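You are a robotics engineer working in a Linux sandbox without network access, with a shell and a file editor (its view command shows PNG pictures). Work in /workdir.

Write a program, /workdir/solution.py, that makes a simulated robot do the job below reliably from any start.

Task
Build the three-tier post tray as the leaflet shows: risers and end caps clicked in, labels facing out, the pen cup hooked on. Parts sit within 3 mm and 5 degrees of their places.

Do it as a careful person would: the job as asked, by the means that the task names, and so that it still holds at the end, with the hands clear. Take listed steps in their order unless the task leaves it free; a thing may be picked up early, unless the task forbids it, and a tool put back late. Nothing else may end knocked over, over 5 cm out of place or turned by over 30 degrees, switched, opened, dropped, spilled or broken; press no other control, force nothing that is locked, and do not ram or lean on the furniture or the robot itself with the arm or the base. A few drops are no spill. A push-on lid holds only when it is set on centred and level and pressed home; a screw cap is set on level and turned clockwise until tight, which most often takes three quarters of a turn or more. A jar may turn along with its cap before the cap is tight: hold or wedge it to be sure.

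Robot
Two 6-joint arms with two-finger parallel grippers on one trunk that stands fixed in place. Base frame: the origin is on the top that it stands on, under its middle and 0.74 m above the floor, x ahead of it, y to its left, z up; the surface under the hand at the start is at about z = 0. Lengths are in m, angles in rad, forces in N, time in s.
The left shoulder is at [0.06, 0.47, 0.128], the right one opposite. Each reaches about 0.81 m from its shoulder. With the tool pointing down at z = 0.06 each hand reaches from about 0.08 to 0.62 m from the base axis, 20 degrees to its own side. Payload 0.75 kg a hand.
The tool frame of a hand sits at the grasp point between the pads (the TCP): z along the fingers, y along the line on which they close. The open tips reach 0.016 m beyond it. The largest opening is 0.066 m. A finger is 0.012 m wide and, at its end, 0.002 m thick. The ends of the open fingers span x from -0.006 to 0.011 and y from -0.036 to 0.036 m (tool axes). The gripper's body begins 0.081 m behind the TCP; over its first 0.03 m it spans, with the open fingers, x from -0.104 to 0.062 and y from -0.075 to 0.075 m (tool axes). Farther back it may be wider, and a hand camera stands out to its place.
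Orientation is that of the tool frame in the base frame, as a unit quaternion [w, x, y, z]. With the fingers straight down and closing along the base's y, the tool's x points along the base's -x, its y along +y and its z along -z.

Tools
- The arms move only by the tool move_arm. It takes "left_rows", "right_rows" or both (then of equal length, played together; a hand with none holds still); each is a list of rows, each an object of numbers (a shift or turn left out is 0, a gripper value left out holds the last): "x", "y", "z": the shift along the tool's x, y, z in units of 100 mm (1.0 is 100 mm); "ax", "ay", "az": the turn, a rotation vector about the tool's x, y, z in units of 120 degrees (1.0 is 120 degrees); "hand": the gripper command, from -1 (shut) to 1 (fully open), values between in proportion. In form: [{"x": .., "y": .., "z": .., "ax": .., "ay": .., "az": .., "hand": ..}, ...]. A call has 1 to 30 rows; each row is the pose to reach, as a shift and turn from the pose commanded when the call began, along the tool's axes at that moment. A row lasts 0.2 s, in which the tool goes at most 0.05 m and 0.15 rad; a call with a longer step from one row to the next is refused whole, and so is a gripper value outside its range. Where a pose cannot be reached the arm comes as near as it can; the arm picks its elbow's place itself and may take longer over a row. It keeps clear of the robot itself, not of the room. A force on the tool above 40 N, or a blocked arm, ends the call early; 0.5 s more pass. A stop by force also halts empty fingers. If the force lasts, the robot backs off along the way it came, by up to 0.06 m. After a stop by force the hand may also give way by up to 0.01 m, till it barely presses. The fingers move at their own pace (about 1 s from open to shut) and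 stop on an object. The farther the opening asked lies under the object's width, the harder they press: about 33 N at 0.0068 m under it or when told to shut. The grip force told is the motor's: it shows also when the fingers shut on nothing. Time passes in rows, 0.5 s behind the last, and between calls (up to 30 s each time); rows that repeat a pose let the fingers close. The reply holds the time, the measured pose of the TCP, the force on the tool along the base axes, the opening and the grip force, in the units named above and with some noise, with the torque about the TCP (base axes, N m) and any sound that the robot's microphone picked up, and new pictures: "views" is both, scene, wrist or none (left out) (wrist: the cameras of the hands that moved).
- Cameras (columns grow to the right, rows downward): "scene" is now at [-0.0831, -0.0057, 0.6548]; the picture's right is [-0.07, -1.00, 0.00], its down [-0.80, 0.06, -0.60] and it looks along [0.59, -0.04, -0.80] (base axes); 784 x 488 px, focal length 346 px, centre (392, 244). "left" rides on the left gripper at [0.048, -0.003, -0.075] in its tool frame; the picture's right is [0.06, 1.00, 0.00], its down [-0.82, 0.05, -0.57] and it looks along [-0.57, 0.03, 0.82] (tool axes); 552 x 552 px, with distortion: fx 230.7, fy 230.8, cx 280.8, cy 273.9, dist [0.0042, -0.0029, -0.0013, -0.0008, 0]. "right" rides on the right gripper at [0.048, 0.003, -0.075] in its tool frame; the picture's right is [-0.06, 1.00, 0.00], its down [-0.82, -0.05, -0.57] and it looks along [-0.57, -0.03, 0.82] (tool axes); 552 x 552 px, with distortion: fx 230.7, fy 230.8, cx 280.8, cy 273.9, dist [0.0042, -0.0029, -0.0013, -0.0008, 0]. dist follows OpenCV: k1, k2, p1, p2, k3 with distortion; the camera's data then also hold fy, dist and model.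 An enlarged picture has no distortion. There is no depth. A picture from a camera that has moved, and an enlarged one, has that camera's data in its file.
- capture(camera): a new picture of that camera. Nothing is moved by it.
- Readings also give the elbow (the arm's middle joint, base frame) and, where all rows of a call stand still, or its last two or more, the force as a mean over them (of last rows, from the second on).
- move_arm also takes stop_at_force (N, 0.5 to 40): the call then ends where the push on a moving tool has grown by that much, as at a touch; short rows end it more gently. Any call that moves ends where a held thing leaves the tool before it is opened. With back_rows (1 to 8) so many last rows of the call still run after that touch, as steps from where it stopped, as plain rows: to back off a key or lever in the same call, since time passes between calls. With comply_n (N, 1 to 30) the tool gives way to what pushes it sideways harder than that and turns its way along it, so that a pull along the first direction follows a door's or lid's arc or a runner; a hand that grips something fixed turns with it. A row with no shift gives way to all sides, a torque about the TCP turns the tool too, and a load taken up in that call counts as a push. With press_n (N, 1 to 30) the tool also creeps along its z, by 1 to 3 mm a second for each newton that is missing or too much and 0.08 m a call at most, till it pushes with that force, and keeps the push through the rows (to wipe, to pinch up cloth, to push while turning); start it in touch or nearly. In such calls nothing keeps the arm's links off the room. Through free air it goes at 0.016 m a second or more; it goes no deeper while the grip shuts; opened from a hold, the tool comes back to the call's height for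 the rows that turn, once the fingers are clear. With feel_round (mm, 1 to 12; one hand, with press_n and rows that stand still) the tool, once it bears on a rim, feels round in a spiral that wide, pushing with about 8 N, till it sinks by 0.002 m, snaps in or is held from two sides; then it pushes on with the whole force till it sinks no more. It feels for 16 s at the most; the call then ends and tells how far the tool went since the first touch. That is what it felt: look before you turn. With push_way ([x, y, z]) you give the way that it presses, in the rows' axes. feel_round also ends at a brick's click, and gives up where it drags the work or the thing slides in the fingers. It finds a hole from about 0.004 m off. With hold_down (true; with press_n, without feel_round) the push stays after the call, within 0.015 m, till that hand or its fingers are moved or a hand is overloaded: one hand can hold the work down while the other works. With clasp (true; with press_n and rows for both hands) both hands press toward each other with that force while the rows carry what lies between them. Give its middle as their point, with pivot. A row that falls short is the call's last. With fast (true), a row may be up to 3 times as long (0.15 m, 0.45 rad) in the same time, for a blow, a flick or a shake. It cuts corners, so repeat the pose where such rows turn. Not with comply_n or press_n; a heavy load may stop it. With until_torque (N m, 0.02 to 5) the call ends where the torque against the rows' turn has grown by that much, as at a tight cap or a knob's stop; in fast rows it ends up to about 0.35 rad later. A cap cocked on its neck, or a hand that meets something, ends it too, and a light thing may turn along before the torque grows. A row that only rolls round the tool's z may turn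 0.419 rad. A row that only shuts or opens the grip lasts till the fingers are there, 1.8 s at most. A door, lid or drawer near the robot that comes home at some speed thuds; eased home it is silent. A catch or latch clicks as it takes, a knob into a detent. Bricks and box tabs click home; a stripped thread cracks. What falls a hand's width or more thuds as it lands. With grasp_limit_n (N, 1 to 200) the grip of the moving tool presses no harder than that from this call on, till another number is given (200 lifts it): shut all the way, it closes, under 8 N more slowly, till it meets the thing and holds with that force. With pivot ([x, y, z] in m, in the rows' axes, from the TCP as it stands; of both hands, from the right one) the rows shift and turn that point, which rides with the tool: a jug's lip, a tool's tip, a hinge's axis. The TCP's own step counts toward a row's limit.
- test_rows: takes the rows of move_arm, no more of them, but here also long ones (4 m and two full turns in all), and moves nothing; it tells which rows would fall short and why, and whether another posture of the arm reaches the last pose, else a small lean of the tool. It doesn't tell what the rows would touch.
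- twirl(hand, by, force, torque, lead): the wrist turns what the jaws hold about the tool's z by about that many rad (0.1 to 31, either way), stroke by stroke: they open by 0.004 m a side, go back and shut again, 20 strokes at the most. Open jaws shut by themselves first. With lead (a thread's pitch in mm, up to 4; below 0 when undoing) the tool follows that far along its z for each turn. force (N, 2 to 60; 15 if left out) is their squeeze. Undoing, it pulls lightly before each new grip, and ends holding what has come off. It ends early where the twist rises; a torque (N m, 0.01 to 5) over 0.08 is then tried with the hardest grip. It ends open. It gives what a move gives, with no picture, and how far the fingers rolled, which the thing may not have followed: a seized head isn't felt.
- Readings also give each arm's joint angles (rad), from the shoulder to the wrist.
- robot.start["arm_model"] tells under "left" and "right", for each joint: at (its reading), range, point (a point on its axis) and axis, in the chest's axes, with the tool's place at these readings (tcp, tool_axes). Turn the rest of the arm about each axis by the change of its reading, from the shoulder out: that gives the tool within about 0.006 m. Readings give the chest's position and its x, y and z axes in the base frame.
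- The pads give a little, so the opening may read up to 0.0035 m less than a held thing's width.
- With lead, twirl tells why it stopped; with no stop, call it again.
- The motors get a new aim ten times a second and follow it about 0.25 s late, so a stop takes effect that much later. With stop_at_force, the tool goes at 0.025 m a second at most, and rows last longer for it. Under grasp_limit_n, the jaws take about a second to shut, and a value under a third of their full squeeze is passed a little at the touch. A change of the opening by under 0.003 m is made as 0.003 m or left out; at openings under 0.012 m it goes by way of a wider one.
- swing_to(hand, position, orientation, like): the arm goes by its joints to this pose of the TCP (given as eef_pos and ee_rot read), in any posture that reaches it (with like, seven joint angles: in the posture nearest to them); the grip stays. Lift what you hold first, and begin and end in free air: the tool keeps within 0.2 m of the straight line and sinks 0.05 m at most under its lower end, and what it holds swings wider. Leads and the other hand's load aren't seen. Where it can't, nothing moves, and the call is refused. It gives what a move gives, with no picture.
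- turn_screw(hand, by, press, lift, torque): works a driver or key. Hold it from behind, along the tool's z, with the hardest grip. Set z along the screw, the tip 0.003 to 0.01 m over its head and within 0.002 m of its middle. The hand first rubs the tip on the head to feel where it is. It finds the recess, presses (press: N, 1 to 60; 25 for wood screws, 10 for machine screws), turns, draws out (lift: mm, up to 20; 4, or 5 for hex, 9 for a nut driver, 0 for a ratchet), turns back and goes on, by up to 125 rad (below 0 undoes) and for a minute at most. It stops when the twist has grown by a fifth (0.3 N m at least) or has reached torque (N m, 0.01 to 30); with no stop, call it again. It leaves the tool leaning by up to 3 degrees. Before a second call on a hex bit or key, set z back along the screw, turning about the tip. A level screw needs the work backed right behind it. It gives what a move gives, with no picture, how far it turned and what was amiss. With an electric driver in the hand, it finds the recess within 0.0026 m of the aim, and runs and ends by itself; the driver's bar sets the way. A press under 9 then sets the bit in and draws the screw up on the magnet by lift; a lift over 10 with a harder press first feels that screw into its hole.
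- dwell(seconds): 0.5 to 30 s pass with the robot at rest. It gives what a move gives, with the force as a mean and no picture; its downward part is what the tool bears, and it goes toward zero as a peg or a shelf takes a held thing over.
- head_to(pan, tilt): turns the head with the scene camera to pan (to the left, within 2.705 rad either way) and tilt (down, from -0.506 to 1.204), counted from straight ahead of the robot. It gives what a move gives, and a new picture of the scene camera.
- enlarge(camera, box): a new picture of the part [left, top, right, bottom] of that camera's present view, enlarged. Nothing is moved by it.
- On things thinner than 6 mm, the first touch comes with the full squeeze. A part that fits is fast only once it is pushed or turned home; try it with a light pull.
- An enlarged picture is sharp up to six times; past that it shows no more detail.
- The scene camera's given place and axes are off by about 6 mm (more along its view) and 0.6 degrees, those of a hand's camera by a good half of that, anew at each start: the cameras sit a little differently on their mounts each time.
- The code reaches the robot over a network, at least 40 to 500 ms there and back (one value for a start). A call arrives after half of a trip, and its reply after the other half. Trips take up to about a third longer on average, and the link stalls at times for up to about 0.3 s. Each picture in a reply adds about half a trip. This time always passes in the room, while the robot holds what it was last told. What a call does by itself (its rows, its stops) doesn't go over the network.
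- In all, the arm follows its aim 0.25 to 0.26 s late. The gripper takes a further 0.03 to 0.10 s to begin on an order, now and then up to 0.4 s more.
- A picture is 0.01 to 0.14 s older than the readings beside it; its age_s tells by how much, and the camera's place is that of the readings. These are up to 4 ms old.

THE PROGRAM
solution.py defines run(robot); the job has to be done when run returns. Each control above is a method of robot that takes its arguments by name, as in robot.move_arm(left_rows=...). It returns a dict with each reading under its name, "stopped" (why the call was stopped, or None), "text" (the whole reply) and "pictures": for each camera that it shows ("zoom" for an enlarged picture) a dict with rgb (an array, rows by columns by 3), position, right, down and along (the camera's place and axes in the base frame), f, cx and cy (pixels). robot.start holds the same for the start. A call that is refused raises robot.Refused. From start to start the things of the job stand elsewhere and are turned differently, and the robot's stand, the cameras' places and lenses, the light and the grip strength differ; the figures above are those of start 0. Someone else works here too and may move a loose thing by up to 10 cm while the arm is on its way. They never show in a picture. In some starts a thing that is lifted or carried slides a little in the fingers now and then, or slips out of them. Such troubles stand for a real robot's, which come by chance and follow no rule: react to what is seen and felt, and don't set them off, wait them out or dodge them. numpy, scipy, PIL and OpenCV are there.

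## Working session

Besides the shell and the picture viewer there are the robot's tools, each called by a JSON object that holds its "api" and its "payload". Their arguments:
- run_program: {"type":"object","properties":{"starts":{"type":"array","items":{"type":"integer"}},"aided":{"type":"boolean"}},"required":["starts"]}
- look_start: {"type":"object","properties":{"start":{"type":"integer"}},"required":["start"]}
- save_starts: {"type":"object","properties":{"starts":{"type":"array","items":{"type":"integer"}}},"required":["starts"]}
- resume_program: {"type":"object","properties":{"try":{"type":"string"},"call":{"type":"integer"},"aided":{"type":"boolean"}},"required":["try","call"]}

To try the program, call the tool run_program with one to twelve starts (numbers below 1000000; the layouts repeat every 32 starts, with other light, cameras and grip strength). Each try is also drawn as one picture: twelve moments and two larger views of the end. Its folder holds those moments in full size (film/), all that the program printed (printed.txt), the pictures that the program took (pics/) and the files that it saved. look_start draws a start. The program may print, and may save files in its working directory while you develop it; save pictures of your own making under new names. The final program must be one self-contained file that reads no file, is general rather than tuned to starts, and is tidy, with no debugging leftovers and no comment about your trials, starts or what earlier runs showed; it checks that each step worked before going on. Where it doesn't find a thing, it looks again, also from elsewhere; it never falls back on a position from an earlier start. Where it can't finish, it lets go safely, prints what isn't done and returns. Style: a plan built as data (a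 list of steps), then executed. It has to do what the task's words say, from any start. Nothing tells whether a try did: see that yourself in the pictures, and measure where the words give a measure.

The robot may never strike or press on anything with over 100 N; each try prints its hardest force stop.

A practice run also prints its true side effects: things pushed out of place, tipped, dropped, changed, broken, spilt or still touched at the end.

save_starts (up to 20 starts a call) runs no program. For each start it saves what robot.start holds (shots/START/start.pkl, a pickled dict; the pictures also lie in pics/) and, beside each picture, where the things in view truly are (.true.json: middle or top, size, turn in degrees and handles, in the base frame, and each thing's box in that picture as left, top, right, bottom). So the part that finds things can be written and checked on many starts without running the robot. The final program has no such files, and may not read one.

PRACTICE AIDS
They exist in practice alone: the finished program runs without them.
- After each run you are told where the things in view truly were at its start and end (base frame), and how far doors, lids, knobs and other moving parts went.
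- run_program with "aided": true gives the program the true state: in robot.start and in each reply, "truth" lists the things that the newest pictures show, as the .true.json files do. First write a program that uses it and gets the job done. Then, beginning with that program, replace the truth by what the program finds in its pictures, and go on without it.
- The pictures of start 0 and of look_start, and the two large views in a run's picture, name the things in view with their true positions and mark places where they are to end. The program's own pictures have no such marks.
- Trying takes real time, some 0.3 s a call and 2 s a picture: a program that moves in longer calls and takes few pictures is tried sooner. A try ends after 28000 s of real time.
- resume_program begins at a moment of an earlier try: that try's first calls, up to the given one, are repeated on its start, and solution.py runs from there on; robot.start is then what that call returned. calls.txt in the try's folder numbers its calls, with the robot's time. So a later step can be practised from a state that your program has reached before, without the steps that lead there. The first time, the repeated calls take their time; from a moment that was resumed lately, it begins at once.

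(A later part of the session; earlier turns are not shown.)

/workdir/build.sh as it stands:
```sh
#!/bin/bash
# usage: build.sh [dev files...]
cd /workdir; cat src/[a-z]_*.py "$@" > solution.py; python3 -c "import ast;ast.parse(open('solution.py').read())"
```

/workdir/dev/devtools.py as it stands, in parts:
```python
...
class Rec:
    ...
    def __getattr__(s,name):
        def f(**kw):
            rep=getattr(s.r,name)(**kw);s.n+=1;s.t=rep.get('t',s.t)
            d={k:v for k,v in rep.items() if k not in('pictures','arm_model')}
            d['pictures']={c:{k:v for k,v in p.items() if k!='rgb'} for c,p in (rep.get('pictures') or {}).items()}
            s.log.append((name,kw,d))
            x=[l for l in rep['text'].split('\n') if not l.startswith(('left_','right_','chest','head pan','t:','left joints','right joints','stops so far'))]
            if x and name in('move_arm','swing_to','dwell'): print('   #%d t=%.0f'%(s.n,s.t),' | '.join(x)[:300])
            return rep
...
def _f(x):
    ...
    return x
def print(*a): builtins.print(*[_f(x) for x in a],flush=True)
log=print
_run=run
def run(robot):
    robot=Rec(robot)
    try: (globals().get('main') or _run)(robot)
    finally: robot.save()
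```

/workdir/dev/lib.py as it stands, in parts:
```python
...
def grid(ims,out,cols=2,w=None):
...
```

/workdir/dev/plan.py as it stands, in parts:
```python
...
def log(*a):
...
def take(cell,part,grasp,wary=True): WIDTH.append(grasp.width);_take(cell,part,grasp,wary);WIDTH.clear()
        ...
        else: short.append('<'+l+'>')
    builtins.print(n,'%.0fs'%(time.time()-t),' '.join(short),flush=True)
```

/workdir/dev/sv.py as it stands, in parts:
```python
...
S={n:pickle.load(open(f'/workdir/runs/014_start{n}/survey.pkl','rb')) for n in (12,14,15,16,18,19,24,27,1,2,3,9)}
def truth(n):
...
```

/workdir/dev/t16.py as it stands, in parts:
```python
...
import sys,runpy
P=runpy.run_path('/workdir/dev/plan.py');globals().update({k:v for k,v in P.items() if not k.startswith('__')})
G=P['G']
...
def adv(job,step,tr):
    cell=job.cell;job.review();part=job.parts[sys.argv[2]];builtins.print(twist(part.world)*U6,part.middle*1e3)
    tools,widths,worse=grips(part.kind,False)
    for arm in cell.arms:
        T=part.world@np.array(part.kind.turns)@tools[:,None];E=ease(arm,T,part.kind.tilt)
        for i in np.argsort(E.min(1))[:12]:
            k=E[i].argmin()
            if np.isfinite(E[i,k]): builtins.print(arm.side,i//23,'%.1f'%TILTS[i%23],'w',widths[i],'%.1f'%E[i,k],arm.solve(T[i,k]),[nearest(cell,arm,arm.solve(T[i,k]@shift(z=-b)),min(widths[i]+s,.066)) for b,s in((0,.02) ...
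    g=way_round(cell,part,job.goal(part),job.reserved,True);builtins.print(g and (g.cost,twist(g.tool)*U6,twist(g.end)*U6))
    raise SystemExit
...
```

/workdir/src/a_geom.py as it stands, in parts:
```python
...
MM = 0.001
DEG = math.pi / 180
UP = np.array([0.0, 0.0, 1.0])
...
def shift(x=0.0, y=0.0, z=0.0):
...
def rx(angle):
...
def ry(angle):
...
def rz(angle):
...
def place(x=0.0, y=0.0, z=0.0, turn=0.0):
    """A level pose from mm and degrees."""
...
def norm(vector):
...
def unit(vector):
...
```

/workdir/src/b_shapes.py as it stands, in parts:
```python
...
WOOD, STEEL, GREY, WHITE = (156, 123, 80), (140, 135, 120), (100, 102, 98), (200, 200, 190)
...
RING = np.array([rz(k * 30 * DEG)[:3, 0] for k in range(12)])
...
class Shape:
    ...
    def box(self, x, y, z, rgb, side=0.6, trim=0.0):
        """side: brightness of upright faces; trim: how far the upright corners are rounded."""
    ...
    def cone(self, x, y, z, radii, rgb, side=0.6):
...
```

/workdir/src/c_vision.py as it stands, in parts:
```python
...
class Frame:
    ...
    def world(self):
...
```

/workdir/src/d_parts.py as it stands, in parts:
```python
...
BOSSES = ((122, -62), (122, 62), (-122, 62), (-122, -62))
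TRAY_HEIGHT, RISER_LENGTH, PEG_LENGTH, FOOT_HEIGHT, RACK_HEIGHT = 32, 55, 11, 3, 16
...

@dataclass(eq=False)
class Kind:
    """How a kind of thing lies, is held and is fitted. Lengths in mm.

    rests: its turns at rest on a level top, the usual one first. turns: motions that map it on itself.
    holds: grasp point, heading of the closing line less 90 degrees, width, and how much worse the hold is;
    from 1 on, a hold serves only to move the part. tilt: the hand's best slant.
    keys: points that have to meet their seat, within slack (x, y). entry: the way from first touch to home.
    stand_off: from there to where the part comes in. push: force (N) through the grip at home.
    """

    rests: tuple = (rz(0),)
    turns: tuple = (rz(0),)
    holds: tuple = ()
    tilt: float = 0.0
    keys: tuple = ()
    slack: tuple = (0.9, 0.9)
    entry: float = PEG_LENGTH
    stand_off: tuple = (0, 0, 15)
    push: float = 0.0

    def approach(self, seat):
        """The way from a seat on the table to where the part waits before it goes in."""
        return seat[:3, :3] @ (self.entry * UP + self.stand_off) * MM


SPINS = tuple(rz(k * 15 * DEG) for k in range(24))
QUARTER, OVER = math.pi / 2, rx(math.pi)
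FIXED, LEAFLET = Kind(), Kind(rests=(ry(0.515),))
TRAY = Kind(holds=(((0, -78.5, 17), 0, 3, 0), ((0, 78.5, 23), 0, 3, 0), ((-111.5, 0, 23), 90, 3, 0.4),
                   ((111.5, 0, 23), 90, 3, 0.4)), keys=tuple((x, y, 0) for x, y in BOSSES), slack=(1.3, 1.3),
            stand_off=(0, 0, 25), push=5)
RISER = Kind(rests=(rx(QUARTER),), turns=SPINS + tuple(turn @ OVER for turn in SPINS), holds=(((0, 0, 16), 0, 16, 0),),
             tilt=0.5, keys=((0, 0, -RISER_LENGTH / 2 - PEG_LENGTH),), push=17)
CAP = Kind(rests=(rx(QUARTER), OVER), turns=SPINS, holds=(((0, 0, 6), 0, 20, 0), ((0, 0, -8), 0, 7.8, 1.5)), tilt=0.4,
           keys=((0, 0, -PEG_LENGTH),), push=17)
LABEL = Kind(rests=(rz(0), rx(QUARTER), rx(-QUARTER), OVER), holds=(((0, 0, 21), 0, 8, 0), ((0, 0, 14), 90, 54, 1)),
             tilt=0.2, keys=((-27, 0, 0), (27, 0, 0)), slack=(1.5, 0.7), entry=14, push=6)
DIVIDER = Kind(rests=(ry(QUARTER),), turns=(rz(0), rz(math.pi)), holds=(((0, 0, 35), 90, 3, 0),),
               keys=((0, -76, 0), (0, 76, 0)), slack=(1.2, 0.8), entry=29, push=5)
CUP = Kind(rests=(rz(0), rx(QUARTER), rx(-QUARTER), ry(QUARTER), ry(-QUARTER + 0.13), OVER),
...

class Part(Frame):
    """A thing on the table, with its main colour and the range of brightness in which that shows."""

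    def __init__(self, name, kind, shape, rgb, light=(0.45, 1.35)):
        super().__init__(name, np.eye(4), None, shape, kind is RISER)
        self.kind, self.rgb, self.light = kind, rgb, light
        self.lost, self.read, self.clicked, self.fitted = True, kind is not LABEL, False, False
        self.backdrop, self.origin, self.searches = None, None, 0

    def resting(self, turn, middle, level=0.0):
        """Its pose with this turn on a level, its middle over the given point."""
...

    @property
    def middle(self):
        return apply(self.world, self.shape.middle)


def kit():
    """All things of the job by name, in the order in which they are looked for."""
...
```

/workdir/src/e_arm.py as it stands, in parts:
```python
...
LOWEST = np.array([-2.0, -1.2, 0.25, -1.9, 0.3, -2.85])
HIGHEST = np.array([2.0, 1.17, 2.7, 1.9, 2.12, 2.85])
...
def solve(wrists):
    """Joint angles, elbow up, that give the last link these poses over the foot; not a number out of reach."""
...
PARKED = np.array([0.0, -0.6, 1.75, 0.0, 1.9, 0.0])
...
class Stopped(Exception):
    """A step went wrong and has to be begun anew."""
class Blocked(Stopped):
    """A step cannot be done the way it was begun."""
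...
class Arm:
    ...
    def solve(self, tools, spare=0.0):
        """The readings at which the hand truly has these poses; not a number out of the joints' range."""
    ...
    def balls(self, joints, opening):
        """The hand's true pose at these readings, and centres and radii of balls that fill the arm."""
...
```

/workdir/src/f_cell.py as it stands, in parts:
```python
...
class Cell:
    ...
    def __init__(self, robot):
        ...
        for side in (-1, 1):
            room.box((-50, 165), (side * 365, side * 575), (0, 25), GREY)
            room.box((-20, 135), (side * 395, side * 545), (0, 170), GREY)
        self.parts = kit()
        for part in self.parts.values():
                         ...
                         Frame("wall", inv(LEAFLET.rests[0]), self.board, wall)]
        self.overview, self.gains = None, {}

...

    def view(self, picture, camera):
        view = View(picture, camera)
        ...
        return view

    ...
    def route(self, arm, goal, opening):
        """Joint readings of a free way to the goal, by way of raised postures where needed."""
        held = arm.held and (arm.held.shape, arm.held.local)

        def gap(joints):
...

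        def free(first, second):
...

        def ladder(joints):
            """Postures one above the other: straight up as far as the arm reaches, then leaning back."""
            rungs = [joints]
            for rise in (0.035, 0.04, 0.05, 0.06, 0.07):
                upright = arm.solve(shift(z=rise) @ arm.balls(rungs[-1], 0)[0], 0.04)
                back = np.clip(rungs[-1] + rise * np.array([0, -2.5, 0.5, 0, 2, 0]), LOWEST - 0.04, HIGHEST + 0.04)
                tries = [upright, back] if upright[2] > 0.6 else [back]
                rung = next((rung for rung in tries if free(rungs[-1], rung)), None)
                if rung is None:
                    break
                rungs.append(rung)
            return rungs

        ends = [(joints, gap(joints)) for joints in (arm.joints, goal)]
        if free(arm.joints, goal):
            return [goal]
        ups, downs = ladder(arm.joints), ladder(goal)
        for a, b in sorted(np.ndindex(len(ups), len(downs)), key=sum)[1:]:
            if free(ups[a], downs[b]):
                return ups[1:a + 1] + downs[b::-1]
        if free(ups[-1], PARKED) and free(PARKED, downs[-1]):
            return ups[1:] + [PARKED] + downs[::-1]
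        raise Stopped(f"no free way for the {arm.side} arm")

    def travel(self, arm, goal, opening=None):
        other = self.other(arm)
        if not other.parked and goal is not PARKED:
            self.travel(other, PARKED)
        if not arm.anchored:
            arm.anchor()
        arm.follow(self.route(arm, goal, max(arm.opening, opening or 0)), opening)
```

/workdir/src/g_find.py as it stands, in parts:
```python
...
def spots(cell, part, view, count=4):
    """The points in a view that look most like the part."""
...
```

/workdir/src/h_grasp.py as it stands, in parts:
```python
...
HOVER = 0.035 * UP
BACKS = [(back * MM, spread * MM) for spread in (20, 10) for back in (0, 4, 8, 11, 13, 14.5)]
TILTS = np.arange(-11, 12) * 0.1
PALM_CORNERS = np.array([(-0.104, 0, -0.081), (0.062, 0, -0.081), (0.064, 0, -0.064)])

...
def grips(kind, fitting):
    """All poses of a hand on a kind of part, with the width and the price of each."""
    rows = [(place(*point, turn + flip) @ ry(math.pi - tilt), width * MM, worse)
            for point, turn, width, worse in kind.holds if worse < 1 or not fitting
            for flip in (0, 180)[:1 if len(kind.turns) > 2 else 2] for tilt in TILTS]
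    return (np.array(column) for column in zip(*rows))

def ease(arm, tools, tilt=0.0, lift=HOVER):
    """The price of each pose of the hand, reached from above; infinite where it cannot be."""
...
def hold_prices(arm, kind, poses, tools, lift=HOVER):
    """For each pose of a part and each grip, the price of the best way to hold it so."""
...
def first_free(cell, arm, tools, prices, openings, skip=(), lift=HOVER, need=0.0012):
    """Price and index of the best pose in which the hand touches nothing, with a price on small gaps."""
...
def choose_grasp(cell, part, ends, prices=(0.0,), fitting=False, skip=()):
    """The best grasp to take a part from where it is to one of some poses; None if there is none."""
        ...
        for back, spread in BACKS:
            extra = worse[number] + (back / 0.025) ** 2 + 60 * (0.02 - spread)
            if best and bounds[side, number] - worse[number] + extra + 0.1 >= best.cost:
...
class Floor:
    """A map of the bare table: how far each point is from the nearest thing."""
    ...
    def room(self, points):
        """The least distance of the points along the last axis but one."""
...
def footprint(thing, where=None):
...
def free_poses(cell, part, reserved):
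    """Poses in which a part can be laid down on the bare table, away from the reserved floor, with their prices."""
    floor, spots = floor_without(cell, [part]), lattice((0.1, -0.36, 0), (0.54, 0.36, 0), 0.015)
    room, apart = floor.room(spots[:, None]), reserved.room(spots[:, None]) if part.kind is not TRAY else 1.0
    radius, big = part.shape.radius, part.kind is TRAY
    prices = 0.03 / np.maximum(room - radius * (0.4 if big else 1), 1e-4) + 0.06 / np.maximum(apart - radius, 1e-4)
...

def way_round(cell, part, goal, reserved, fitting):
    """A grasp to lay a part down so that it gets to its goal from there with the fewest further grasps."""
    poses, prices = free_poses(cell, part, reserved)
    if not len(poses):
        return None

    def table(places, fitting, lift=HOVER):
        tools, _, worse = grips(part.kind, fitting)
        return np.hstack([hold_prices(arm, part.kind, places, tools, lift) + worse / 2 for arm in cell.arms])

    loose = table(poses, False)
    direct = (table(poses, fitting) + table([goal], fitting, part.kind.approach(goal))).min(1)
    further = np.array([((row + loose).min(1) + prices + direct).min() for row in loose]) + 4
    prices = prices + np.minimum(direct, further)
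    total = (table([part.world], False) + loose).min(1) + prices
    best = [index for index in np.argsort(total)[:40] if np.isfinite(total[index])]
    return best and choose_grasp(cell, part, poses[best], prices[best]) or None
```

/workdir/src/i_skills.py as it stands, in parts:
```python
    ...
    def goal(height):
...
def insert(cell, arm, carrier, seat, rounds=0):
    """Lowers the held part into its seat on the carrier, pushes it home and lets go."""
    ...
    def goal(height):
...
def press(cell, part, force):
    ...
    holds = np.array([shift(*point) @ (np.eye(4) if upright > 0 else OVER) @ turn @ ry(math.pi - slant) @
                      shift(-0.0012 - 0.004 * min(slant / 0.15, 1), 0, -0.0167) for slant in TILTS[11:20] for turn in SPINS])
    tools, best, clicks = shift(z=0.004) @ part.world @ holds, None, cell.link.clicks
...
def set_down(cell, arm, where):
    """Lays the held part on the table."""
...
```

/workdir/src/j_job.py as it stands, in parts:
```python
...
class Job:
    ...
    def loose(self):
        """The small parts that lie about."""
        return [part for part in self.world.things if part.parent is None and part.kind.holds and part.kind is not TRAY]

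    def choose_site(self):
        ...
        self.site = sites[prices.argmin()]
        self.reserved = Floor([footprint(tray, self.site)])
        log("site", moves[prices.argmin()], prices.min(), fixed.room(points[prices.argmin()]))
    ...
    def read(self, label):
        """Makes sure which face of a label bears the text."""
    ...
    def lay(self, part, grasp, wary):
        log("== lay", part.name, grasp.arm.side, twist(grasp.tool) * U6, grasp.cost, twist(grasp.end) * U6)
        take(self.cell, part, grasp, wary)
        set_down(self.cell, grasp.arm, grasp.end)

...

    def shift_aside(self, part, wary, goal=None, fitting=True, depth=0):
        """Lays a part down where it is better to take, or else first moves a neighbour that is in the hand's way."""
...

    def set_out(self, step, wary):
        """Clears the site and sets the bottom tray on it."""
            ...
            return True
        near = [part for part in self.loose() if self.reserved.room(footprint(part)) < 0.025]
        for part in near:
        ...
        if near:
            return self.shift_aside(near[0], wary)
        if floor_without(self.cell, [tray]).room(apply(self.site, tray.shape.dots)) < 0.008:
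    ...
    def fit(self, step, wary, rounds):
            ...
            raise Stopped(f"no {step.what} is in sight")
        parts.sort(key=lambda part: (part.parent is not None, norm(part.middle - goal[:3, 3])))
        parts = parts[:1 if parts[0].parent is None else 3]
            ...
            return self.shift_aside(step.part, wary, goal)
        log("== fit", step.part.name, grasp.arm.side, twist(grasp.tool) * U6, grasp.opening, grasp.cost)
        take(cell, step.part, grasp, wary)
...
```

View /workdir/pics/m0.png

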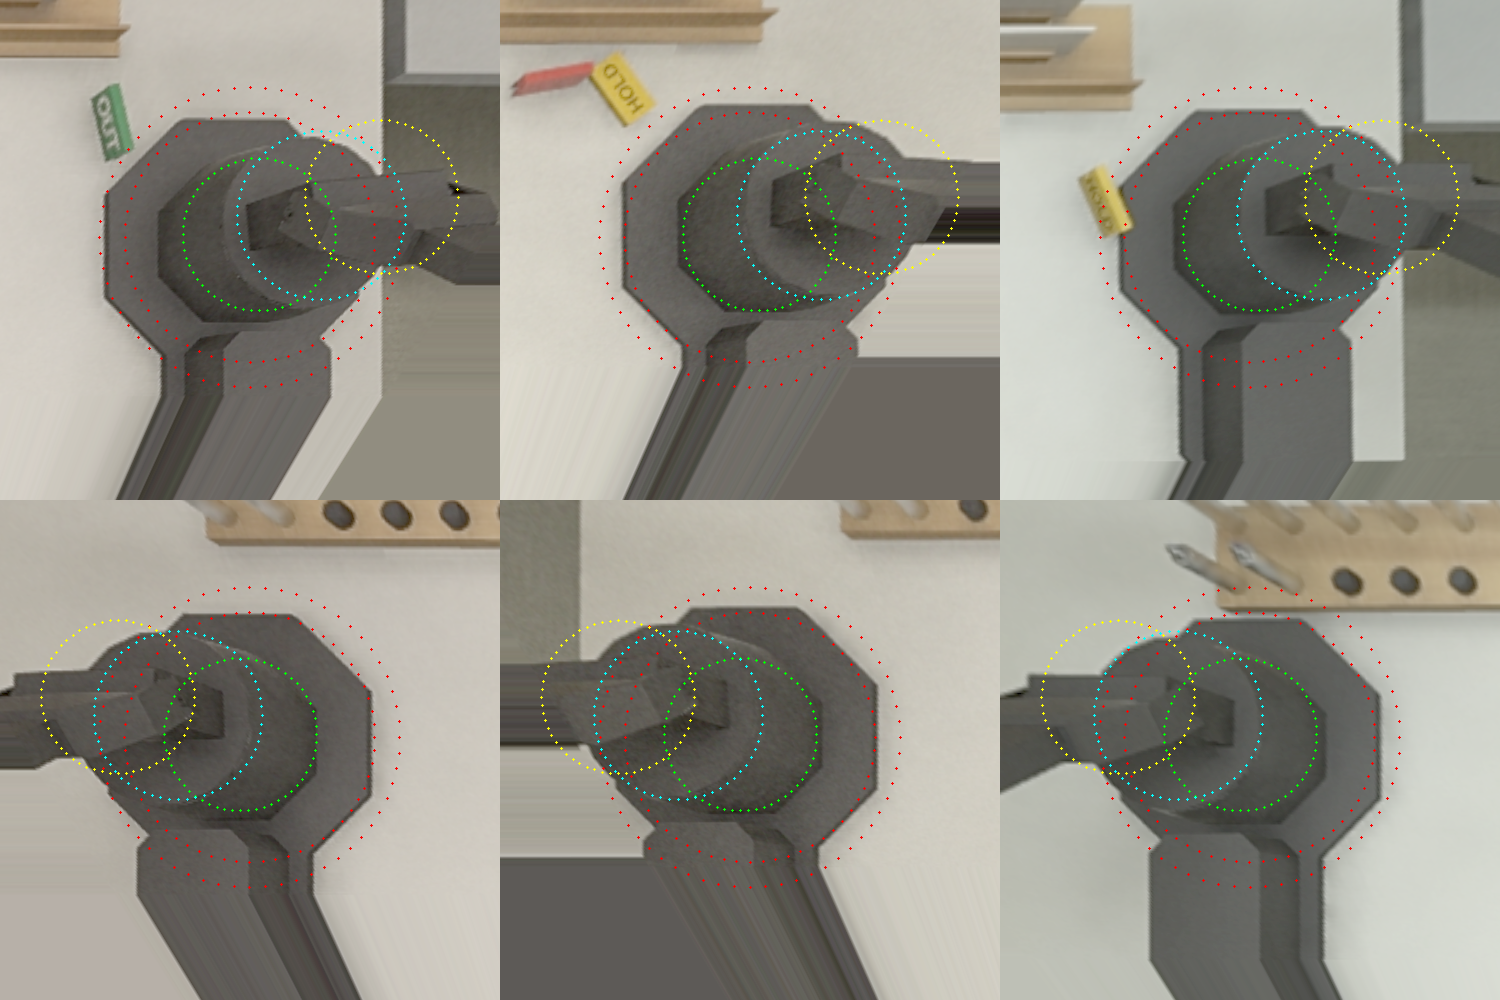

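```bash
cd /workdir && cat > dev/ed.py <<'EOF'
def sub(f,a,b,n=1):
    f='/workdir/src/'+f+'.py' if '/' not in f else f
    s=open(f).read();assert s.count(a)>=1,(f,a);s=s.replace(a,b) if n==0 else s.replace(a,b,n);open(f,'w').write(s)
def between(f,a,b,new):
    f='/workdir/src/'+f+'.py' if '/' not in f else f
    s=open(f).read();i=s.index(a);j=s.index(b,i) if b else len(s);open(f,'w').write(s[:i]+new+s[j:])
EOF
python3 - <<'EOF'
import sys;sys.path.insert(0,'/workdir/dev')
from ed import *
sub('f_cell','''            room.box((-50, 165), (side * 365, side * 575), (0, 25), GREY)
            room.box((-20, 135), (side * 395, side * 545), (0, 170), GREY)
''','''            room.box((-150, 10), (side * 405, side * 535), (0, 75), GREY)
            for height, radius in ((10, 106), (85, 68), (260, 52)):
                room.cone(60, side * 470, (0, height), (radius, radius), GREY)
''')
between('f_cell','        def ladder(joints):','    def travel(','''        def ladder(joints):
            """Ways to postures one above the other: straight up as far as the arm reaches, then leaning back."""
            ways = [[joints]]
            for rise in (0.035, 0.04, 0.05, 0.06, 0.07):
                last = ways[-1][-1]
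                upright = arm.solve(shift(z=rise) @ arm.balls(last, 0)[0], 0.04)
                back = np.clip(last + rise * np.array([0, -2.5, 0.5, 0, 2, 0]), LOWEST - 0.04, HIGHEST + 0.04)
                rung = next((rung for rung in [upright, back][int(not upright[2] > 0.6):] if free(last, rung)), None)
                if rung is None:
                    break
                ways.append(ways[-1] + [rung])
            return ways

        def shortened(way):
            if len(way) < 3:
                return way
            skip = next(k for k in range(len(way) - 1, 0, -1) if k == 1 or free(way[0], way[k]))
            return way[:1] + shortened(way[skip:])

        ends = [(joints, gap(joints)) for joints in (arm.joints, goal)]
        if free(arm.joints, goal):
            return [goal]
        outs, ins = trees = ladder(arm.joints), ladder(goal)
        for a, b in sorted(np.ndindex(len(outs), len(ins)), key=sum)[1:]:
            if free(outs[a][-1], ins[b][-1]):
                return outs[a][1:] + ins[b][::-1]
        for turn in range(600):
            target = self.chance.dirichlet((0.6, 0.6, 0.6)) @ [arm.joints, goal, PARKED] + self.chance.normal(0, 0.25, 6)
            way = min(trees[turn % 2], key=lambda way: norm(way[-1] - target))
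            step = np.clip(way[-1] + unit(target - way[-1]) * self.chance.uniform(0.08, 0.5), LOWEST, HIGHEST)
            if free(way[-1], step):
                trees[turn % 2].append(way + [step])
                rest = min(trees[1 - turn % 2], key=lambda other: norm(other[-1] - step))
                if free(step, rest[-1]):
                    return shortened((way + [step] + rest[::-1])[::-1 if turn % 2 else 1])[1:]
        raise Stopped(f"no free way for the {arm.side} arm")

''')
sub('f_cell',"self.overview, self.gains = None, {}","self.overview, self.gains, self.chance = None, {}, np.random.default_rng(1)")
sub('f_cell',"by way of raised postures where needed.","by way of raised postures or a searched detour where needed.")
sub('h_grasp',"TILTS = np.arange(-11, 12) * 0.1\n","")
sub('h_grasp','''    rows = [(place(*point, turn + flip) @ ry(math.pi - tilt), width * MM, worse)
            for point, turn, width, worse in kind.holds if worse < 1 or not fitting
            for flip in (0, 180)[:1 if len(kind.turns) > 2 else 2] for tilt in TILTS]
''','''    most = 11 if fitting or kind is TRAY else 17 if kind is RISER else 31
    rows = [(place(*point, turn + flip) @ ry(math.pi - tilt), width * MM, worse)
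            for point, turn, width, worse in kind.holds if worse < 1 or not fitting
            for flip in (0, 180)[:1 if len(kind.turns) > 2 else 2] for tilt in np.arange(-most, most + 1) * 0.1]
''')
sub('i_skills',"for slant in TILTS[11:20] for turn in SPINS]","for slant in np.arange(9) * 0.1 for turn in SPINS]")
sub('h_grasp','''    room, apart = floor.room(spots[:, None]), reserved.room(spots[:, None]) if part.kind is not TRAY else 1.0
''','''    room, apart = floor.room(spots[:, None]), Floor(reserved).room(spots[:, None]) if part.kind is not TRAY else 1.0
''')
sub('j_job',"self.reserved = Floor([footprint(tray, self.site)])","self.reserved = [footprint(tray, self.site)]")
sub('j_job',"if self.reserved.room(footprint(part)) < 0.025]","if Floor(self.reserved).room(footprint(part)) < 0.025]")
between('j_job','    def shift_aside(','    def set_out(','''    def shift_aside(self, part, wary, goal, fitting=True):
        """Lays a part down where it is better to take, or else first moves a neighbour that is in the hand's way."""
        grasp = way_round(self.cell, part, goal, self.reserved, fitting)
        if grasp:
            return self.lay(part, grasp, wary)
        near = [other for other in self.loose() if 0 < norm(other.middle - part.middle) < part.shape.radius + 0.12]
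        for other in near:
            other.lost = True
        helps = near and way_round(self.cell, part, goal, self.reserved, fitting)
        for other in near:
            other.lost = False
        for other in sorted(near if helps else [], key=lambda other: norm(other.middle - part.middle)):
            reserved = self.reserved + [part.middle + RING * (part.shape.radius + 0.06)]
            grasp = way_round(self.cell, other, self.goal(other), reserved, True)
            if grasp:
                return self.lay(other, grasp, wary)
        raise Blocked(f"no hand gets at the {part.name}")

''')
sub('j_job',"return self.shift_aside(near[0], wary)","return self.shift_aside(near[0], wary, self.goal(near[0]))")
sub('/workdir/dev/plan.py',"    builtins.print(n,","    import itertools;short=[k+('*%d'%len(g) if len(g)>1 else '') for k,g in((k,list(g)) for k,g in itertools.groupby(short)) if not(k[:3]=='ris' and float(k[4:])<1.5)]\n    builtins.print(n,")
sub('/workdir/dev/t16.py',"i//23,'%.1f'%TILTS[i%23]","i,'%.1f'%math.acos(-T[i,k][2,2])")
EOF
./build.sh dev/devtools.py; (timeout 570 python3 dev/plan.py 0 9 10 15 16 > /tmp/p1.txt 2>&1 & timeout 570 python3 dev/plan.py 1 12 13 14 18 > /tmp/p2.txt 2>&1; wait; cat /tmp/p1.txt /tmp/p2.txt)
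```

```text
0 82s <site [0.0 -20.0 25.0] 2.2249 0.03> LAY-blaL1.4 greR1.0 blutL0.7 yelR2.3 oratR1.0 redR1.2 divR1.3 divR1.4 penR3.4 endL2.9 endL1.9 endL1.6 endL2.7 <The post tray is built.>
9 81s <site [0.0 5.0 0.0] 1.1202 0.0537> LAY-redR3.1 LAY-blaL0.9 greR3.6 blutL0.6 yelR1.0 oratR1.5 redR1.3 divR1.6 divR1.4 LAY-penL4.0 penL2.4 endL2.7 endL2.0 endL1.6 endL1.8 <The post tray is built.>
10 74s <site [0.0 5.0 0.0] 0.1202 0.0537> LAY-blaL1.0 greR1.1 blutL0.6 yelR1.1 oratR1.1 redR1.9 divR1.6 divR1.4 LAY-penL3.7 penL2.4 endL2.7 endL2.0 endL1.6 endL1.8 <The post tray is built.>
15 75s <site [-5.0 0.0 10.0] 0.429 0.0466> LAY-blaR1.0 greR1.4 blutL0.6 yelR1.2 oratR1.6 <Trouble: no hand gets at the red label>*10 divR1.5 divR1.4 LAY-penR4.5 penR2.2 endL2.7 endL1.9 endL1.6 endL1.8 <Not done: red label on the orange tray>
16 169s <site [-5.0 -30.0 10.0] 2.3566 0.0268> LAY-endL5.0 LAY-blaR0.9 greR1.1 blutL0.7 yelR2.1 oratR1.0 redR1.1 divR1.2*2 penR2.9 LAY-endL4.7*30 endL9.8 endL1.6 endL1.9 <Not done: end cap on the orange tray>
1 76s <site [10.0 25.0 5.0] 1.7147 0.0391> LAY-penL4.2 LAY-blaL0.7 greR1.1 blutL0.6 yelR1.5 oratR2.0 redR2.1 divR1.8*2 penL2.0 endL2.6 endL2.0 endL1.7 endL1.8 <The post tray is built.>
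12 66s <site [0.0 0.0 0.0] 0.0937 0.057> LAY-blaL0.8 greR1.1 blutL0.6 yelR2.5 oratR1.1 redR1.6 divR1.6 divR1.5 penL2.8 LAY-endL6.2 endL4.5 endL2.1 endL1.7 endL2.1 <The post tray is built.>
13 54s <site [0.0 15.0 0.0] 0.3095 0.0417> LAY-blaL0.9 greR2.6 blutL0.6 yelR1.4 oratR1.2 redR1.4 divR1.8 divR1.6 penR9.3 <Trouble: the right arm cannot reach that far> endL2.6 endL2.1 endL1.9 endL2.5 <The post tray is built.>
14 77s <site [-5.0 -30.0 10.0] 1.3566 0.0268> LAY-blaR0.9 greR1.0 blutL0.7 <Trouble: no hand gets at the yellow label>*10 oratR1.0 redR1.2 divR1.2*2 penR4.2 endL3.2 endL2.1 endL1.6 endL2.7 <Not done: yellow label on the blue tray>
18 78s <site [-10.0 -5.0 15.0] 0.7923 0.054> LAY-penL4.8 LAY-blaL1.1 greR1.1 blutL0.6 yelR1.2 oratR1.8 redR1.6 divR1.4*2 penL2.3 LAY-endL5.8 endL4.5 endL1.9 endL1.6 endL1.9 <The post tray is built.>
```

```bash
cd /workdir && python3 dev/t16.py 14 "yellow label"; python3 dev/t16.py 15 "red label"
```

```text
[ 184.23 -377.33    4.    -86.76  -28.19   28.19] [ 176. -366.    4.]
right 211 0.7 w 0.054 1.3 [ 1.36  0.03  2.63 -0.56  1.05  2.73] [(-12.2, []), (-5.9, []), (-3.7, ['red label'])]
right 210 0.6 w 0.054 1.8 [ 1.3  -0.04  2.65 -0.53  0.98  2.65] [(-12.7, []), (-6.0, []), (-1.8, [])]
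right 212 0.8 w 0.054 2.1 [ 1.41  0.11  2.59 -0.58  1.11  2.8 ] [(-11.5, []), (-5.7, []), (-3.6, ['red label'])]
right 166 0.7 w 0.054 2.3 [ 1.36  0.03  2.63 -0.56  1.05 -0.41] [(-10.8, []), (-4.5, []), (-3.9, ['red label'])]
right 167 0.6 w 0.054 2.6 [ 1.3  -0.04  2.65 -0.53  0.98 -0.5 ] [(-11.5, []), (-4.8, []), (-1.5, ['red label'])]
right 180 0.7 w 0.054 7.1 [-0.02  0.04  2.68  0.67  1.03 -2.75] [(-18.0, ['stand']), (-13.3, ['stand']), (-10.7, ['stand'])]
right 209 0.5 w 0.054 7.1 [ 1.23 -0.12  2.68 -0.49  0.92  2.54] [(-13.1, []), (-5.9, []), (-1.5, [])]
right 181 0.8 w 0.054 7.2 [-0.07  0.12  2.65  0.69  1.09 -2.83] [(-18.6, ['stand']), (-19.2, ['stand']), (-18.3, ['stand'])]
right 168 0.5 w 0.054 7.7 [ 1.23 -0.12  2.68 -0.49  0.92 -0.6 ] [(-12.1, []), (-4.9, []), (-0.5, [])]
None
[ 202.24 -179.56    4.    -77.24  -55.09   55.09] [ 189. -175.    4.]
right 205 0.1 w 0.054 0.3 [ 1.2   0.16  2.19 -0.1   0.79  1.6 ] [(-12.8, []), (-4.8, []), (0.1, [])]
right 206 0.2 w 0.054 0.3 [ 1.26  0.17  2.19 -0.24  0.8   1.76] [(-13.1, []), (-5.3, []), (-1.5, ['yellow label'])]
right 174 0.1 w 0.054 0.3 [ 1.08  0.18  2.17  0.17  0.82 -1.85] [(-13.0, []), (-5.1, []), (-0.1, [])]
right 175 0.2 w 0.054 0.3 [ 1.02  0.2   2.16  0.3   0.86 -1.99] [(-13.2, []), (-5.5, []), (-0.6, [])]
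right 173 0.0 w 0.054 0.3 [ 1.14  0.17  2.18  0.04  0.8  -1.7 ] [(-12.6, []), (-4.6, []), (0.3, [])]
right 204 0.0 w 0.054 0.3 [1.14 0.17 2.18 0.04 0.8  1.44] [(-12.6, []), (-4.6, []), (0.4, [])]
right 207 0.3 w 0.054 0.3 [ 1.32  0.18  2.19 -0.37  0.83  1.92] [(-13.3, []), (-5.6, []), (-3.3, ['yellow label'])]
right 176 0.3 w 0.054 0.4 [ 0.96  0.22  2.15  0.41  0.91 -2.12] [(-13.3, []), (-5.7, []), (-1.0, [])]
right 172 0.1 w 0.054 0.4 [ 1.2   0.16  2.19 -0.1   0.79 -1.54] [(-12.7, []), (-4.7, []), (0.0, ['yellow label'])]
right 208 0.4 w 0.054 0.4 [ 1.38  0.21  2.18 -0.49  0.87  2.06] [(-13.3, []), (-5.8, []), (-2.8, ['yellow label'])]
right 203 0.1 w 0.054 0.4 [1.08 0.18 2.17 0.17 0.82 1.29] [(-12.7, []), (-4.8, []), (0.1, [])]
right 177 0.4 w 0.054 0.4 [ 0.91  0.25  2.13  0.5   0.97 -2.23] [(-13.2, []), (-5.9, []), (-1.3, [])]
None
```

```bash
cd /workdir && python3 - <<'EOF'
import sys;sys.path.insert(0,'/workdir/dev')
from ed import *
sub('h_grasp',"for back in (0, 4, 8, 11, 13, 14.5)]","for back in (0, 4, 8, 11, 13, 14.5, 16, 17.5)]")
sub('h_grasp',"extra = worse[number] + (back / 0.025) ** 2 + 60 * (0.02 - spread)","extra = worse[number] + (back / (0.012 if kind is TRAY else 0.025)) ** 2 + 60 * (0.02 - spread)")
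between('h_grasp','def way_round(',None,'''def way_round(cell, part, goal, reserved, fitting):
    """A grasp to lay a part down so that it gets to its goal from there with the fewest further grasps."""
    kind, turns = part.kind, np.array(part.kind.turns)
    poses, prices = free_poses(cell, part, reserved)
    if not len(poses):
        return None

    def table(places, fitting):
        tools, _, worse = grips(kind, fitting)
        return np.hstack([hold_prices(arm, kind, places, tools) + worse / 2 for arm in cell.arms])

    def last(arm, tool, width, worse):
        tools, lift = goal @ turns @ tool @ shift(z=-0.013), kind.approach(goal)
        found = first_free(cell, arm, tools, ease(arm, tools, kind.tilt, lift), [width + 0.01], cell.movables, lift)
        return found[0] + worse / 2 if found else np.inf

    loose = table(poses, False)
    direct = (table(poses, fitting) + [last(arm, *grip) for arm in cell.arms for grip in zip(*grips(kind, fitting))]).min(1)
    further = np.array([((row + loose).min(1) + prices + direct).min() for row in loose]) + 4
    prices = prices + np.minimum(direct, further)
    total = (table([part.world], False) + loose).min(1) + prices
    best = [index for index in np.argsort(total)[:40] if np.isfinite(total[index])]
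    return best and choose_grasp(cell, part, poses[best], prices[best]) or None
''')
sub('f_cell','''    def view(self, picture, camera):''','''    @property
    def movables(self):
        """The parts that lie about on the table."""
        return [part for part in self.world.things if part.parent is None and part.kind.holds and not part.fitted]

    def view(self, picture, camera):''')
sub('j_job','''        """The small parts that lie about."""
        return [part for part in self.world.things if part.parent is None and part.kind.holds and part.kind is not TRAY]
''','''        return [part for part in self.cell.movables if part.kind is not TRAY]
''')
between('j_job','        parts.sort(key=lambda part: (part.parent is not None','        log("== fit"','''        parts.sort(key=lambda part: norm(part.middle - goal[:3, 3]))
        parts = [part for part in parts if part.parent is None] + [part for part in parts if part.parent][:3]
        if not parts[0].read:
            return self.read(parts[0])
        grasps = [(choose_grasp(cell, part, [goal], fitting=True), part) for part in parts]
        grasp, step.part = min(grasps, key=lambda pair: pair[0].cost - 3 * (pair[1].parent is None) if pair[0] else np.inf)
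        if not grasp:
            return self.shift_aside(step.part, wary, goal)
        detour = grasp.cost > 5 and way_round(cell, step.part, goal, self.reserved, True)
        if detour and detour.cost + 1 + step.part.moves < grasp.cost:
            return self.lay(step.part, detour, wary)
''')
sub('j_job',"        take(self.cell, part, grasp, wary)\n        set_down(","        part.moves += 1\n        take(self.cell, part, grasp, wary)\n        set_down(")
sub('d_parts',"self.backdrop, self.origin, self.searches = None, None, 0","self.backdrop, self.origin, self.searches, self.moves = None, None, 0, 0")
EOF
./build.sh dev/devtools.py; (timeout 570 python3 dev/plan.py 15 16 19 24 27 > /tmp/p1.txt 2>&1 & timeout 570 python3 dev/plan.py 13 14 17 20 21 22 > /tmp/p2.txt 2>&1; wait; cat /tmp/p1.txt /tmp/p2.txt)
```

```text
15 76s <site [-5.0 0.0 10.0] 0.429 0.0466> LAY-blaL1.1 greR1.4 blutL0.7 yelR1.2 oratR2.0 LAY-redR6.7 redR1.1 divR1.5 divR1.4 LAY-penR4.6 penR2.1 endL2.0 endL1.6 endL1.4 endL1.5 <The post tray is built.>
16 77s <site [-5.0 -30.0 10.0] 2.3566 0.0268> LAY-endL5.0 LAY-blaR1.3 greR1.1 blutL0.7 yelR2.1 oratR1.3 redR1.1 divR1.2*2 penR2.9 endL4.0 endL1.7 endL1.4 endL1.6 <The post tray is built.>
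19 68s <site [0.0 -10.0 5.0] 0.2686 0.0459> LAY-blaL0.8 greR1.0 blutL0.7 LAY-yelR7.6 yelR1.0 oratR1.4 redR1.3 divR1.4 divR1.3 LAY-penR3.5 penR1.9 endL2.1 endL1.7 endL1.4 endL1.5 <The post tray is built.>
24 75s <site [-5.0 -30.0 10.0] 2.3566 0.0268> LAY-yelR2.5 LAY-blaR1.3 greR1.3 blutL0.8 yelR1.0 oratR1.3 <Trouble: no hand gets at the red label>*10 divR1.2*2 LAY-penR3.2 penR1.9 endL2.2 endL1.7 endL1.4 endL1.8 <Not done: red label on the orange tray>
27 69s <site [0.0 5.0 0.0] 0.1202 0.0537> LAY-blaL0.8 greR1.2 blutL0.7 yelR2.4 oratR1.5 redR1.4 divR1.6 divR1.4 penR4.7 endL2.0 endL1.7 endL1.5 LAY-endL8.5 endL6.0 <The post tray is built.>
13 52s <site [0.0 15.0 0.0] 0.3095 0.0417> LAY-blaL1.0 greR2.0 blutL0.7 yelR1.4 oratR1.6 redR1.4 divR1.8 divR1.6 LAY-penR3.9 penR1.9 endL2.0 endL1.7 endL1.6 endL2.0 <The post tray is built.>
14 70s <site [-5.0 -30.0 10.0] 1.3566 0.0268> LAY-blaR1.2 greR1.0 blutL0.8 LAY-redR2.9 LAY-yelR7.3 yelR1.0 oratR1.3 redR1.1 divR1.2*2 penR4.2 endL2.2 endL1.7 endL1.4 endL1.8 <The post tray is built.>
17 67s <site [-5.0 -30.0 10.0] 2.3566 0.0268> LAY-yelR2.8 LAY-blaR1.3 greR1.0 blutL0.7 yelR1.0 oratR1.3 redR1.1 divR1.2*2 penR1.9 endL2.2 endL1.7 endL1.4 endL1.8 <The post tray is built.>
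20 62s <site [0.0 5.0 0.0] 0.1202 0.0537> LAY-blaL0.8 greR1.4 blutL0.7 yelR1.9 oratR1.4 redR1.3 divR1.6 divR1.4 penR2.9 endL2.0 endL1.7 endL1.4 endL1.5 <The post tray is built.>
21 68s <site [0.0 5.0 0.0] 1.1202 0.0537> LAY-yelR2.6 LAY-blaL0.8 greR1.0 blutL0.7 yelR1.0 oratR1.5 redR1.3 divR1.6 divR1.4 penL3.6 endL2.0 endL1.7 endL1.4 endL1.5 <The post tray is built.>
22 71s <site [-5.0 -30.0 10.0] 1.3566 0.0268> LAY-blaL1.7 greR1.0 blutL0.8 LAY-yelR4.1 yelR1.1 oratR1.2 redR1.4 divR1.2*2 penR1.9 endL2.2 endL1.7 endL1.4 endL1.8 <The post tray is built.>
```

```bash
cd /workdir && python3 dev/t16.py 24 "red label"; python3 - <<'EOF'
import sys;sys.path.insert(0,'/workdir/dev')
from sv import *
grid([S[24]['zooms'][k][1]['rgb'] for k in (4,10)],'/workdir/pics/m0.png',2,700)
print([(t['name'],t['centre'],t['yaw'],t['tilt']) for t in truth(24) if 'label' in t['name'] or 'divi' in t['name']])
EOF
```

```text
[ 302.88 -197.81    4.     46.2   -96.85  -96.85] [ 292. -189.    4.]
left 149 0.8 w 0.054 1.6 [-1.36  1.08  0.72  0.65  0.8  -1.01] [(-17.3, ['black tray']), (-15.0, ['black tray']), (-11.1, ['black tray'])]
left 148 0.7 w 0.054 10.6 [-1.34  1.15  0.53  0.49  0.95 -0.84] [(-15.8, ['black tray']), (-11.2, ['black tray']), (-6.6, ['black tray'])]
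left 229 0.7 w 0.054 12.2 [-1.34  1.15  0.53  0.49  0.95  2.3 ] [(-10.8, []), (-9.2, ['yellow label']), (-11.0, ['yellow label'])]
right 237 0.1 w 0.054 0.3 [ 0.81  0.28  2.01  0.17  0.87 -1.76] [(-13.0, []), (-5.1, []), (-2.5, ['green label'])]
right 142 0.1 w 0.054 0.3 [ 0.92  0.27  2.01 -0.09  0.86  1.66] [(-12.8, []), (-4.8, []), (-3.2, ['green label'])]
right 143 0.2 w 0.054 0.3 [ 0.97  0.28  2.01 -0.22  0.87  1.8 ] [(-13.1, []), (-5.3, []), (-3.1, ['green label'])]
right 236 0.0 w 0.054 0.3 [ 0.87  0.27  2.01  0.04  0.85 -1.62] [(-12.6, []), (-4.6, []), (-3.1, ['green label'])]
right 238 0.2 w 0.054 0.3 [ 0.76  0.29  2.01  0.29  0.9  -1.89] [(-13.2, []), (-5.5, []), (-0.6, [])]
right 144 0.3 w 0.054 0.3 [ 1.03  0.3   2.01 -0.34  0.9   1.93] [(-13.3, []), (-5.6, []), (-3.9, ['green label'])]
right 141 0.0 w 0.054 0.3 [0.87 0.27 2.01 0.04 0.85 1.52] [(-12.6, []), (-4.6, []), (-3.6, ['green label'])]
right 239 0.3 w 0.054 0.3 [ 0.71  0.31  2.    0.41  0.93 -2.02] [(-13.3, []), (-5.7, []), (-1.3, ['stand'])]
right 235 0.1 w 0.054 0.4 [ 0.92  0.27  2.01 -0.09  0.86 -1.48] [(-12.7, []), (-4.7, []), (-3.2, ['green label'])]
right 145 0.4 w 0.054 0.4 [ 1.08  0.32  2.   -0.45  0.95  2.05] [(-13.3, []), (-5.8, []), (-2.6, ['green label'])]
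right 240 0.4 w 0.054 0.4 [ 0.66  0.34  1.99  0.51  0.98 -2.12] [(-13.2, []), (-5.9, []), (-1.5, ['stand'])]
right 140 0.1 w 0.054 0.4 [0.81 0.28 2.01 0.17 0.87 1.38] [(-12.7, []), (-4.8, []), (-2.2, ['green label'])]
None
[('green label', [0.253, -0.226, 0.019], -98.0, 0), ('yellow label', [0.172, -0.081, 0.014], 94.0, 0), ('red label', [0.292, -0.189, 0.004], -129.0, 90), ('white divider', [0.258, -0.35, 0.027], 0.0, 0), ('white divider', [0.289, -0.35, 0.027], 0.0, 0)]
```

View /workdir/pics/m0.png

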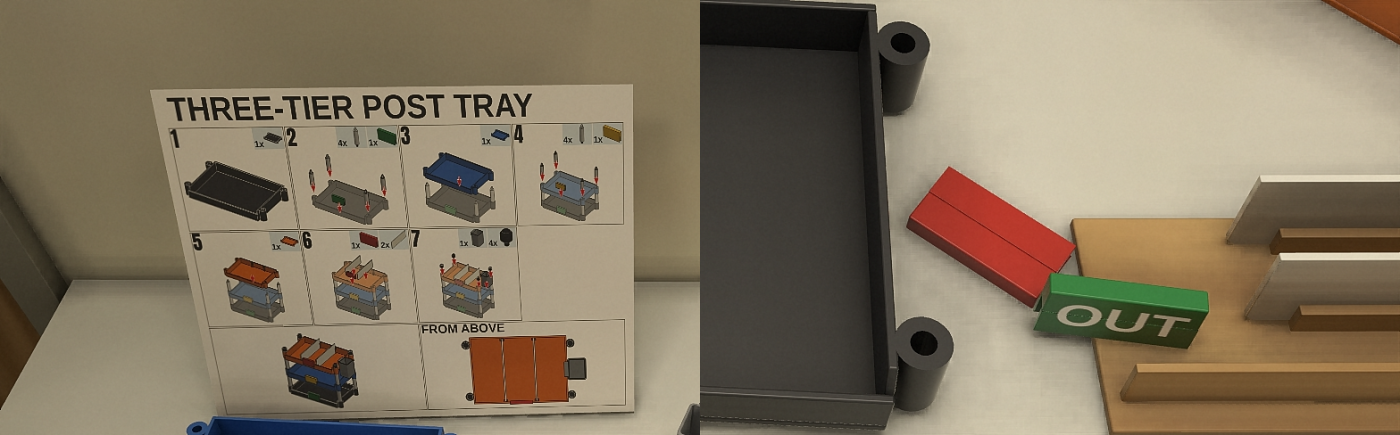

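```bash
cd /workdir && python3 - <<'EOF'
import sys;sys.path.insert(0,'/workdir/dev')
from ed import *
between('d_parts','@dataclass(eq=False)','class Part(Frame)','''@dataclass(eq=False)
class Kind:
    """How a kind of thing lies, is held and is fitted. Lengths in mm.

    rests: its turns at rest on a level top, the usual one first. turns: motions that map it on itself.
    holds: grasp point, axis along which the fingers close, width, and how much worse the hold is;
    from 1 on, a hold serves only to move the part. tilt: the hand's best slant.
    keys: points that have to meet their seat, within slack (x, y). entry: the way from first touch to home.
    stand_off: from the first touch to where the part waits. push: force (N) through the grip at home.
    """

    rests: tuple = (rz(0),)
    turns: tuple = (rz(0),)
    holds: tuple = ()
    tilt: float = 0.0
    keys: tuple = ()
    slack: tuple = (0.9, 0.9)
    entry: float = PEG_LENGTH
    stand_off: tuple = (0, 0, 15)
    push: float = 0.0

    def approach(self, seat):
        """The way from a seat, posed on the table, to where the part waits before it goes in."""
        return seat[:3, :3] @ (self.entry * UP + self.stand_off) * MM


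QUARTER, OVER = math.pi / 2, rx(math.pi)
SPINS = tuple(rz(k * 15 * DEG) for k in range(24))
CLOSING = {"x": rz(QUARTER), "y": rz(0), "z": rx(QUARTER)}
FIXED, LEAFLET = Kind(), Kind(rests=(ry(0.515),))
TRAY = Kind(holds=(((0, -78.5, 17), "y", 3, 0), ((0, 78.5, 23), "y", 3, 0), ((-111.5, 0, 23), "x", 3, 0.4),
                   ((111.5, 0, 23), "x", 3, 0.4)),
            keys=tuple((x, y, 0) for x, y in BOSSES), slack=(1.3, 1.3), stand_off=(0, 0, 25), push=5)
RISER = Kind(rests=(rx(QUARTER),), turns=SPINS + tuple(turn @ OVER for turn in SPINS),
             holds=(((0, 0, 16), "y", 16, 0),), tilt=0.5, keys=((0, 0, -RISER_LENGTH / 2 - PEG_LENGTH),), push=17)
CAP = Kind(rests=(rx(QUARTER), OVER), turns=SPINS, holds=(((0, 0, 6), "y", 20, 0), ((0, 0, -8), "y", 7.8, 1.5)),
           tilt=0.4, keys=((0, 0, -PEG_LENGTH),), push=17)
LABEL = Kind(rests=(rz(0), rx(QUARTER), rx(-QUARTER), OVER),
             holds=(((0, 0, 21), "y", 8, 0), ((0, 0, 14), "x", 54, 1), ((0, 0, 14), "z", 28, 1)),
             tilt=0.2, keys=((-27, 0, 0), (27, 0, 0)), slack=(1.5, 0.7), entry=14, push=6)
DIVIDER = Kind(rests=(ry(QUARTER),), turns=(rz(0), rz(math.pi)), holds=(((0, 0, 35), "x", 3, 0),),
               keys=((0, -76, 0), (0, 76, 0)), slack=(1.2, 0.8), entry=29, push=5)
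CUP = Kind(rests=(rz(0), rx(QUARTER), rx(-QUARTER), ry(QUARTER), ry(-QUARTER + 0.13), OVER),
           holds=(((0, 0, 58), "y", 51, 0), ((20.3, 0, 62), "x", 2, 0.3), ((0, -24.5, 62), "y", 2, 0.4),
                  ((0, 24.5, 62), "y", 2, 0.4), ((0, 0, 32), "y", 51, 1), ((0, 0, 28), "x", 42.6, 1)),
           keys=((-29, -18, 51.5), (-29, 18, 51.5)), slack=(0.9, 1.5), entry=16, stand_off=(20, 0, 12))


''')
between('h_grasp','    rows = [(place(*point, turn + flip)','    return (np.array','''    rows = [(place(*point) @ CLOSING[axis] @ rz(flip * DEG) @ ry(math.pi - tilt), width * MM, worse)
            for point, axis, width, worse in kind.holds if worse < 1 or not fitting
            for flip in (0, 180)[:1 if len(kind.turns) > 2 else 2] for tilt in np.arange(-most, most + 1) * 0.1]
''')
f='/workdir/dev/devtools.py'
sub(f,'''def print(*a): builtins.print(*[_f(x) for x in a],flush=True)
log=print
''','''LOGF=[None,None]
def log(*a):
    if LOGF[0] is None: LOGF[0]=open('log.txt','w')
    builtins.print('#%d'%getattr(LOGF[1],'n',0),*[_f(x) for x in a],flush=True,file=LOGF[0])
def print(*a): log(*a);builtins.print(*[_f(x) for x in a],flush=True)
''')
sub(f,"print('   #%d t=%.0f'%(s.n,s.t),","log('   t=%.0f'%s.t,")
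sub(f,"    robot=Rec(robot)\n","    robot=LOGF[1]=Rec(robot)\n")
EOF
./build.sh dev/devtools.py; (timeout 570 python3 dev/plan.py 24 23 25 26 > /tmp/p1.txt 2>&1 & timeout 570 python3 dev/plan.py 28 29 30 31 > /tmp/p2.txt 2>&1; wait; cat /tmp/p1.txt /tmp/p2.txt)
```

```text
24 76s <site [-5.0 -30.0 10.0] 2.3566 0.0268> LAY-yelR2.5 LAY-blaR1.3 greR1.3 blutL0.8 yelR1.0 oratR1.3 <Trouble: no hand gets at the red label>*10 divR1.2*2 LAY-penR3.2 penR1.9 endL2.2 endL1.7 endL1.4 endL1.8 <Not done: red label on the orange tray>
23 75s <site [-5.0 -30.0 15.0] 1.4484 0.0313> LAY-penR4.5 LAY-blaR1.3 greR2.0 blutL0.7 yelR1.7 oratR2.5 redR1.2 divR1.2 divR1.3 penR2.1 endL2.2 endL1.6 endL1.4 endL1.8 <The post tray is built.>
25 85s <site [-5.0 -30.0 10.0] 1.3566 0.0268> LAY-blaL1.1 greR1.4 blutL0.8 yelR1.0 oratR1.4 redR1.4 divR1.2*2 penR1.8 endL2.2 endL1.7 endL1.4 endL1.8 <The post tray is built.>
26 81s <site [0.0 5.0 0.0] 0.1202 0.0537> LAY-blaL0.9 greR1.2 blutL0.8 yelR1.0 oratR1.4 redR2.1 divR1.6 divR1.4 LAY-penR4.7 penR1.8 endL2.0 endL1.7 endL1.4 endL1.5 <The post tray is built.>
28 65s <site [0.0 5.0 0.0] 0.1202 0.0537> LAY-blaL0.9 greR1.5 blutL0.7 yelR1.0 oratR1.5 redR2.0 divR1.6 divR1.4 penR4.7 endL2.0 endL1.7 endL1.4 endL1.5 <The post tray is built.>
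29 72s <site [-5.0 -30.0 10.0] 2.3566 0.0268> LAY-penR4.3 LAY-yelR2.7 LAY-blaL1.3 greR1.2 blutL0.8 yelR1.0 oratR1.3 redR1.1 divR1.2*2 penR1.9 endL2.2 endL1.7 endL1.4 endL1.8 <The post tray is built.>
30 84s <site [-5.0 -30.0 10.0] 2.3566 0.0268> LAY-yelR2.6 LAY-blaR1.2 greR1.5 blutL0.7 yelR0.9 oratR1.4 redR1.1 divR1.2*2 penR2.1 endL2.2 endL1.7 endL1.4 endL1.8 <The post tray is built.>
31 80s <site [-5.0 -45.0 5.0] 1.471 0.0323> LAY-blaR1.2 greR1.0 blutL0.8 yelR1.2 oratR1.2 redR1.0 divR1.1*2 penR1.5 endL2.4 endL1.8 endL1.4 endL1.6 <The post tray is built.>
```

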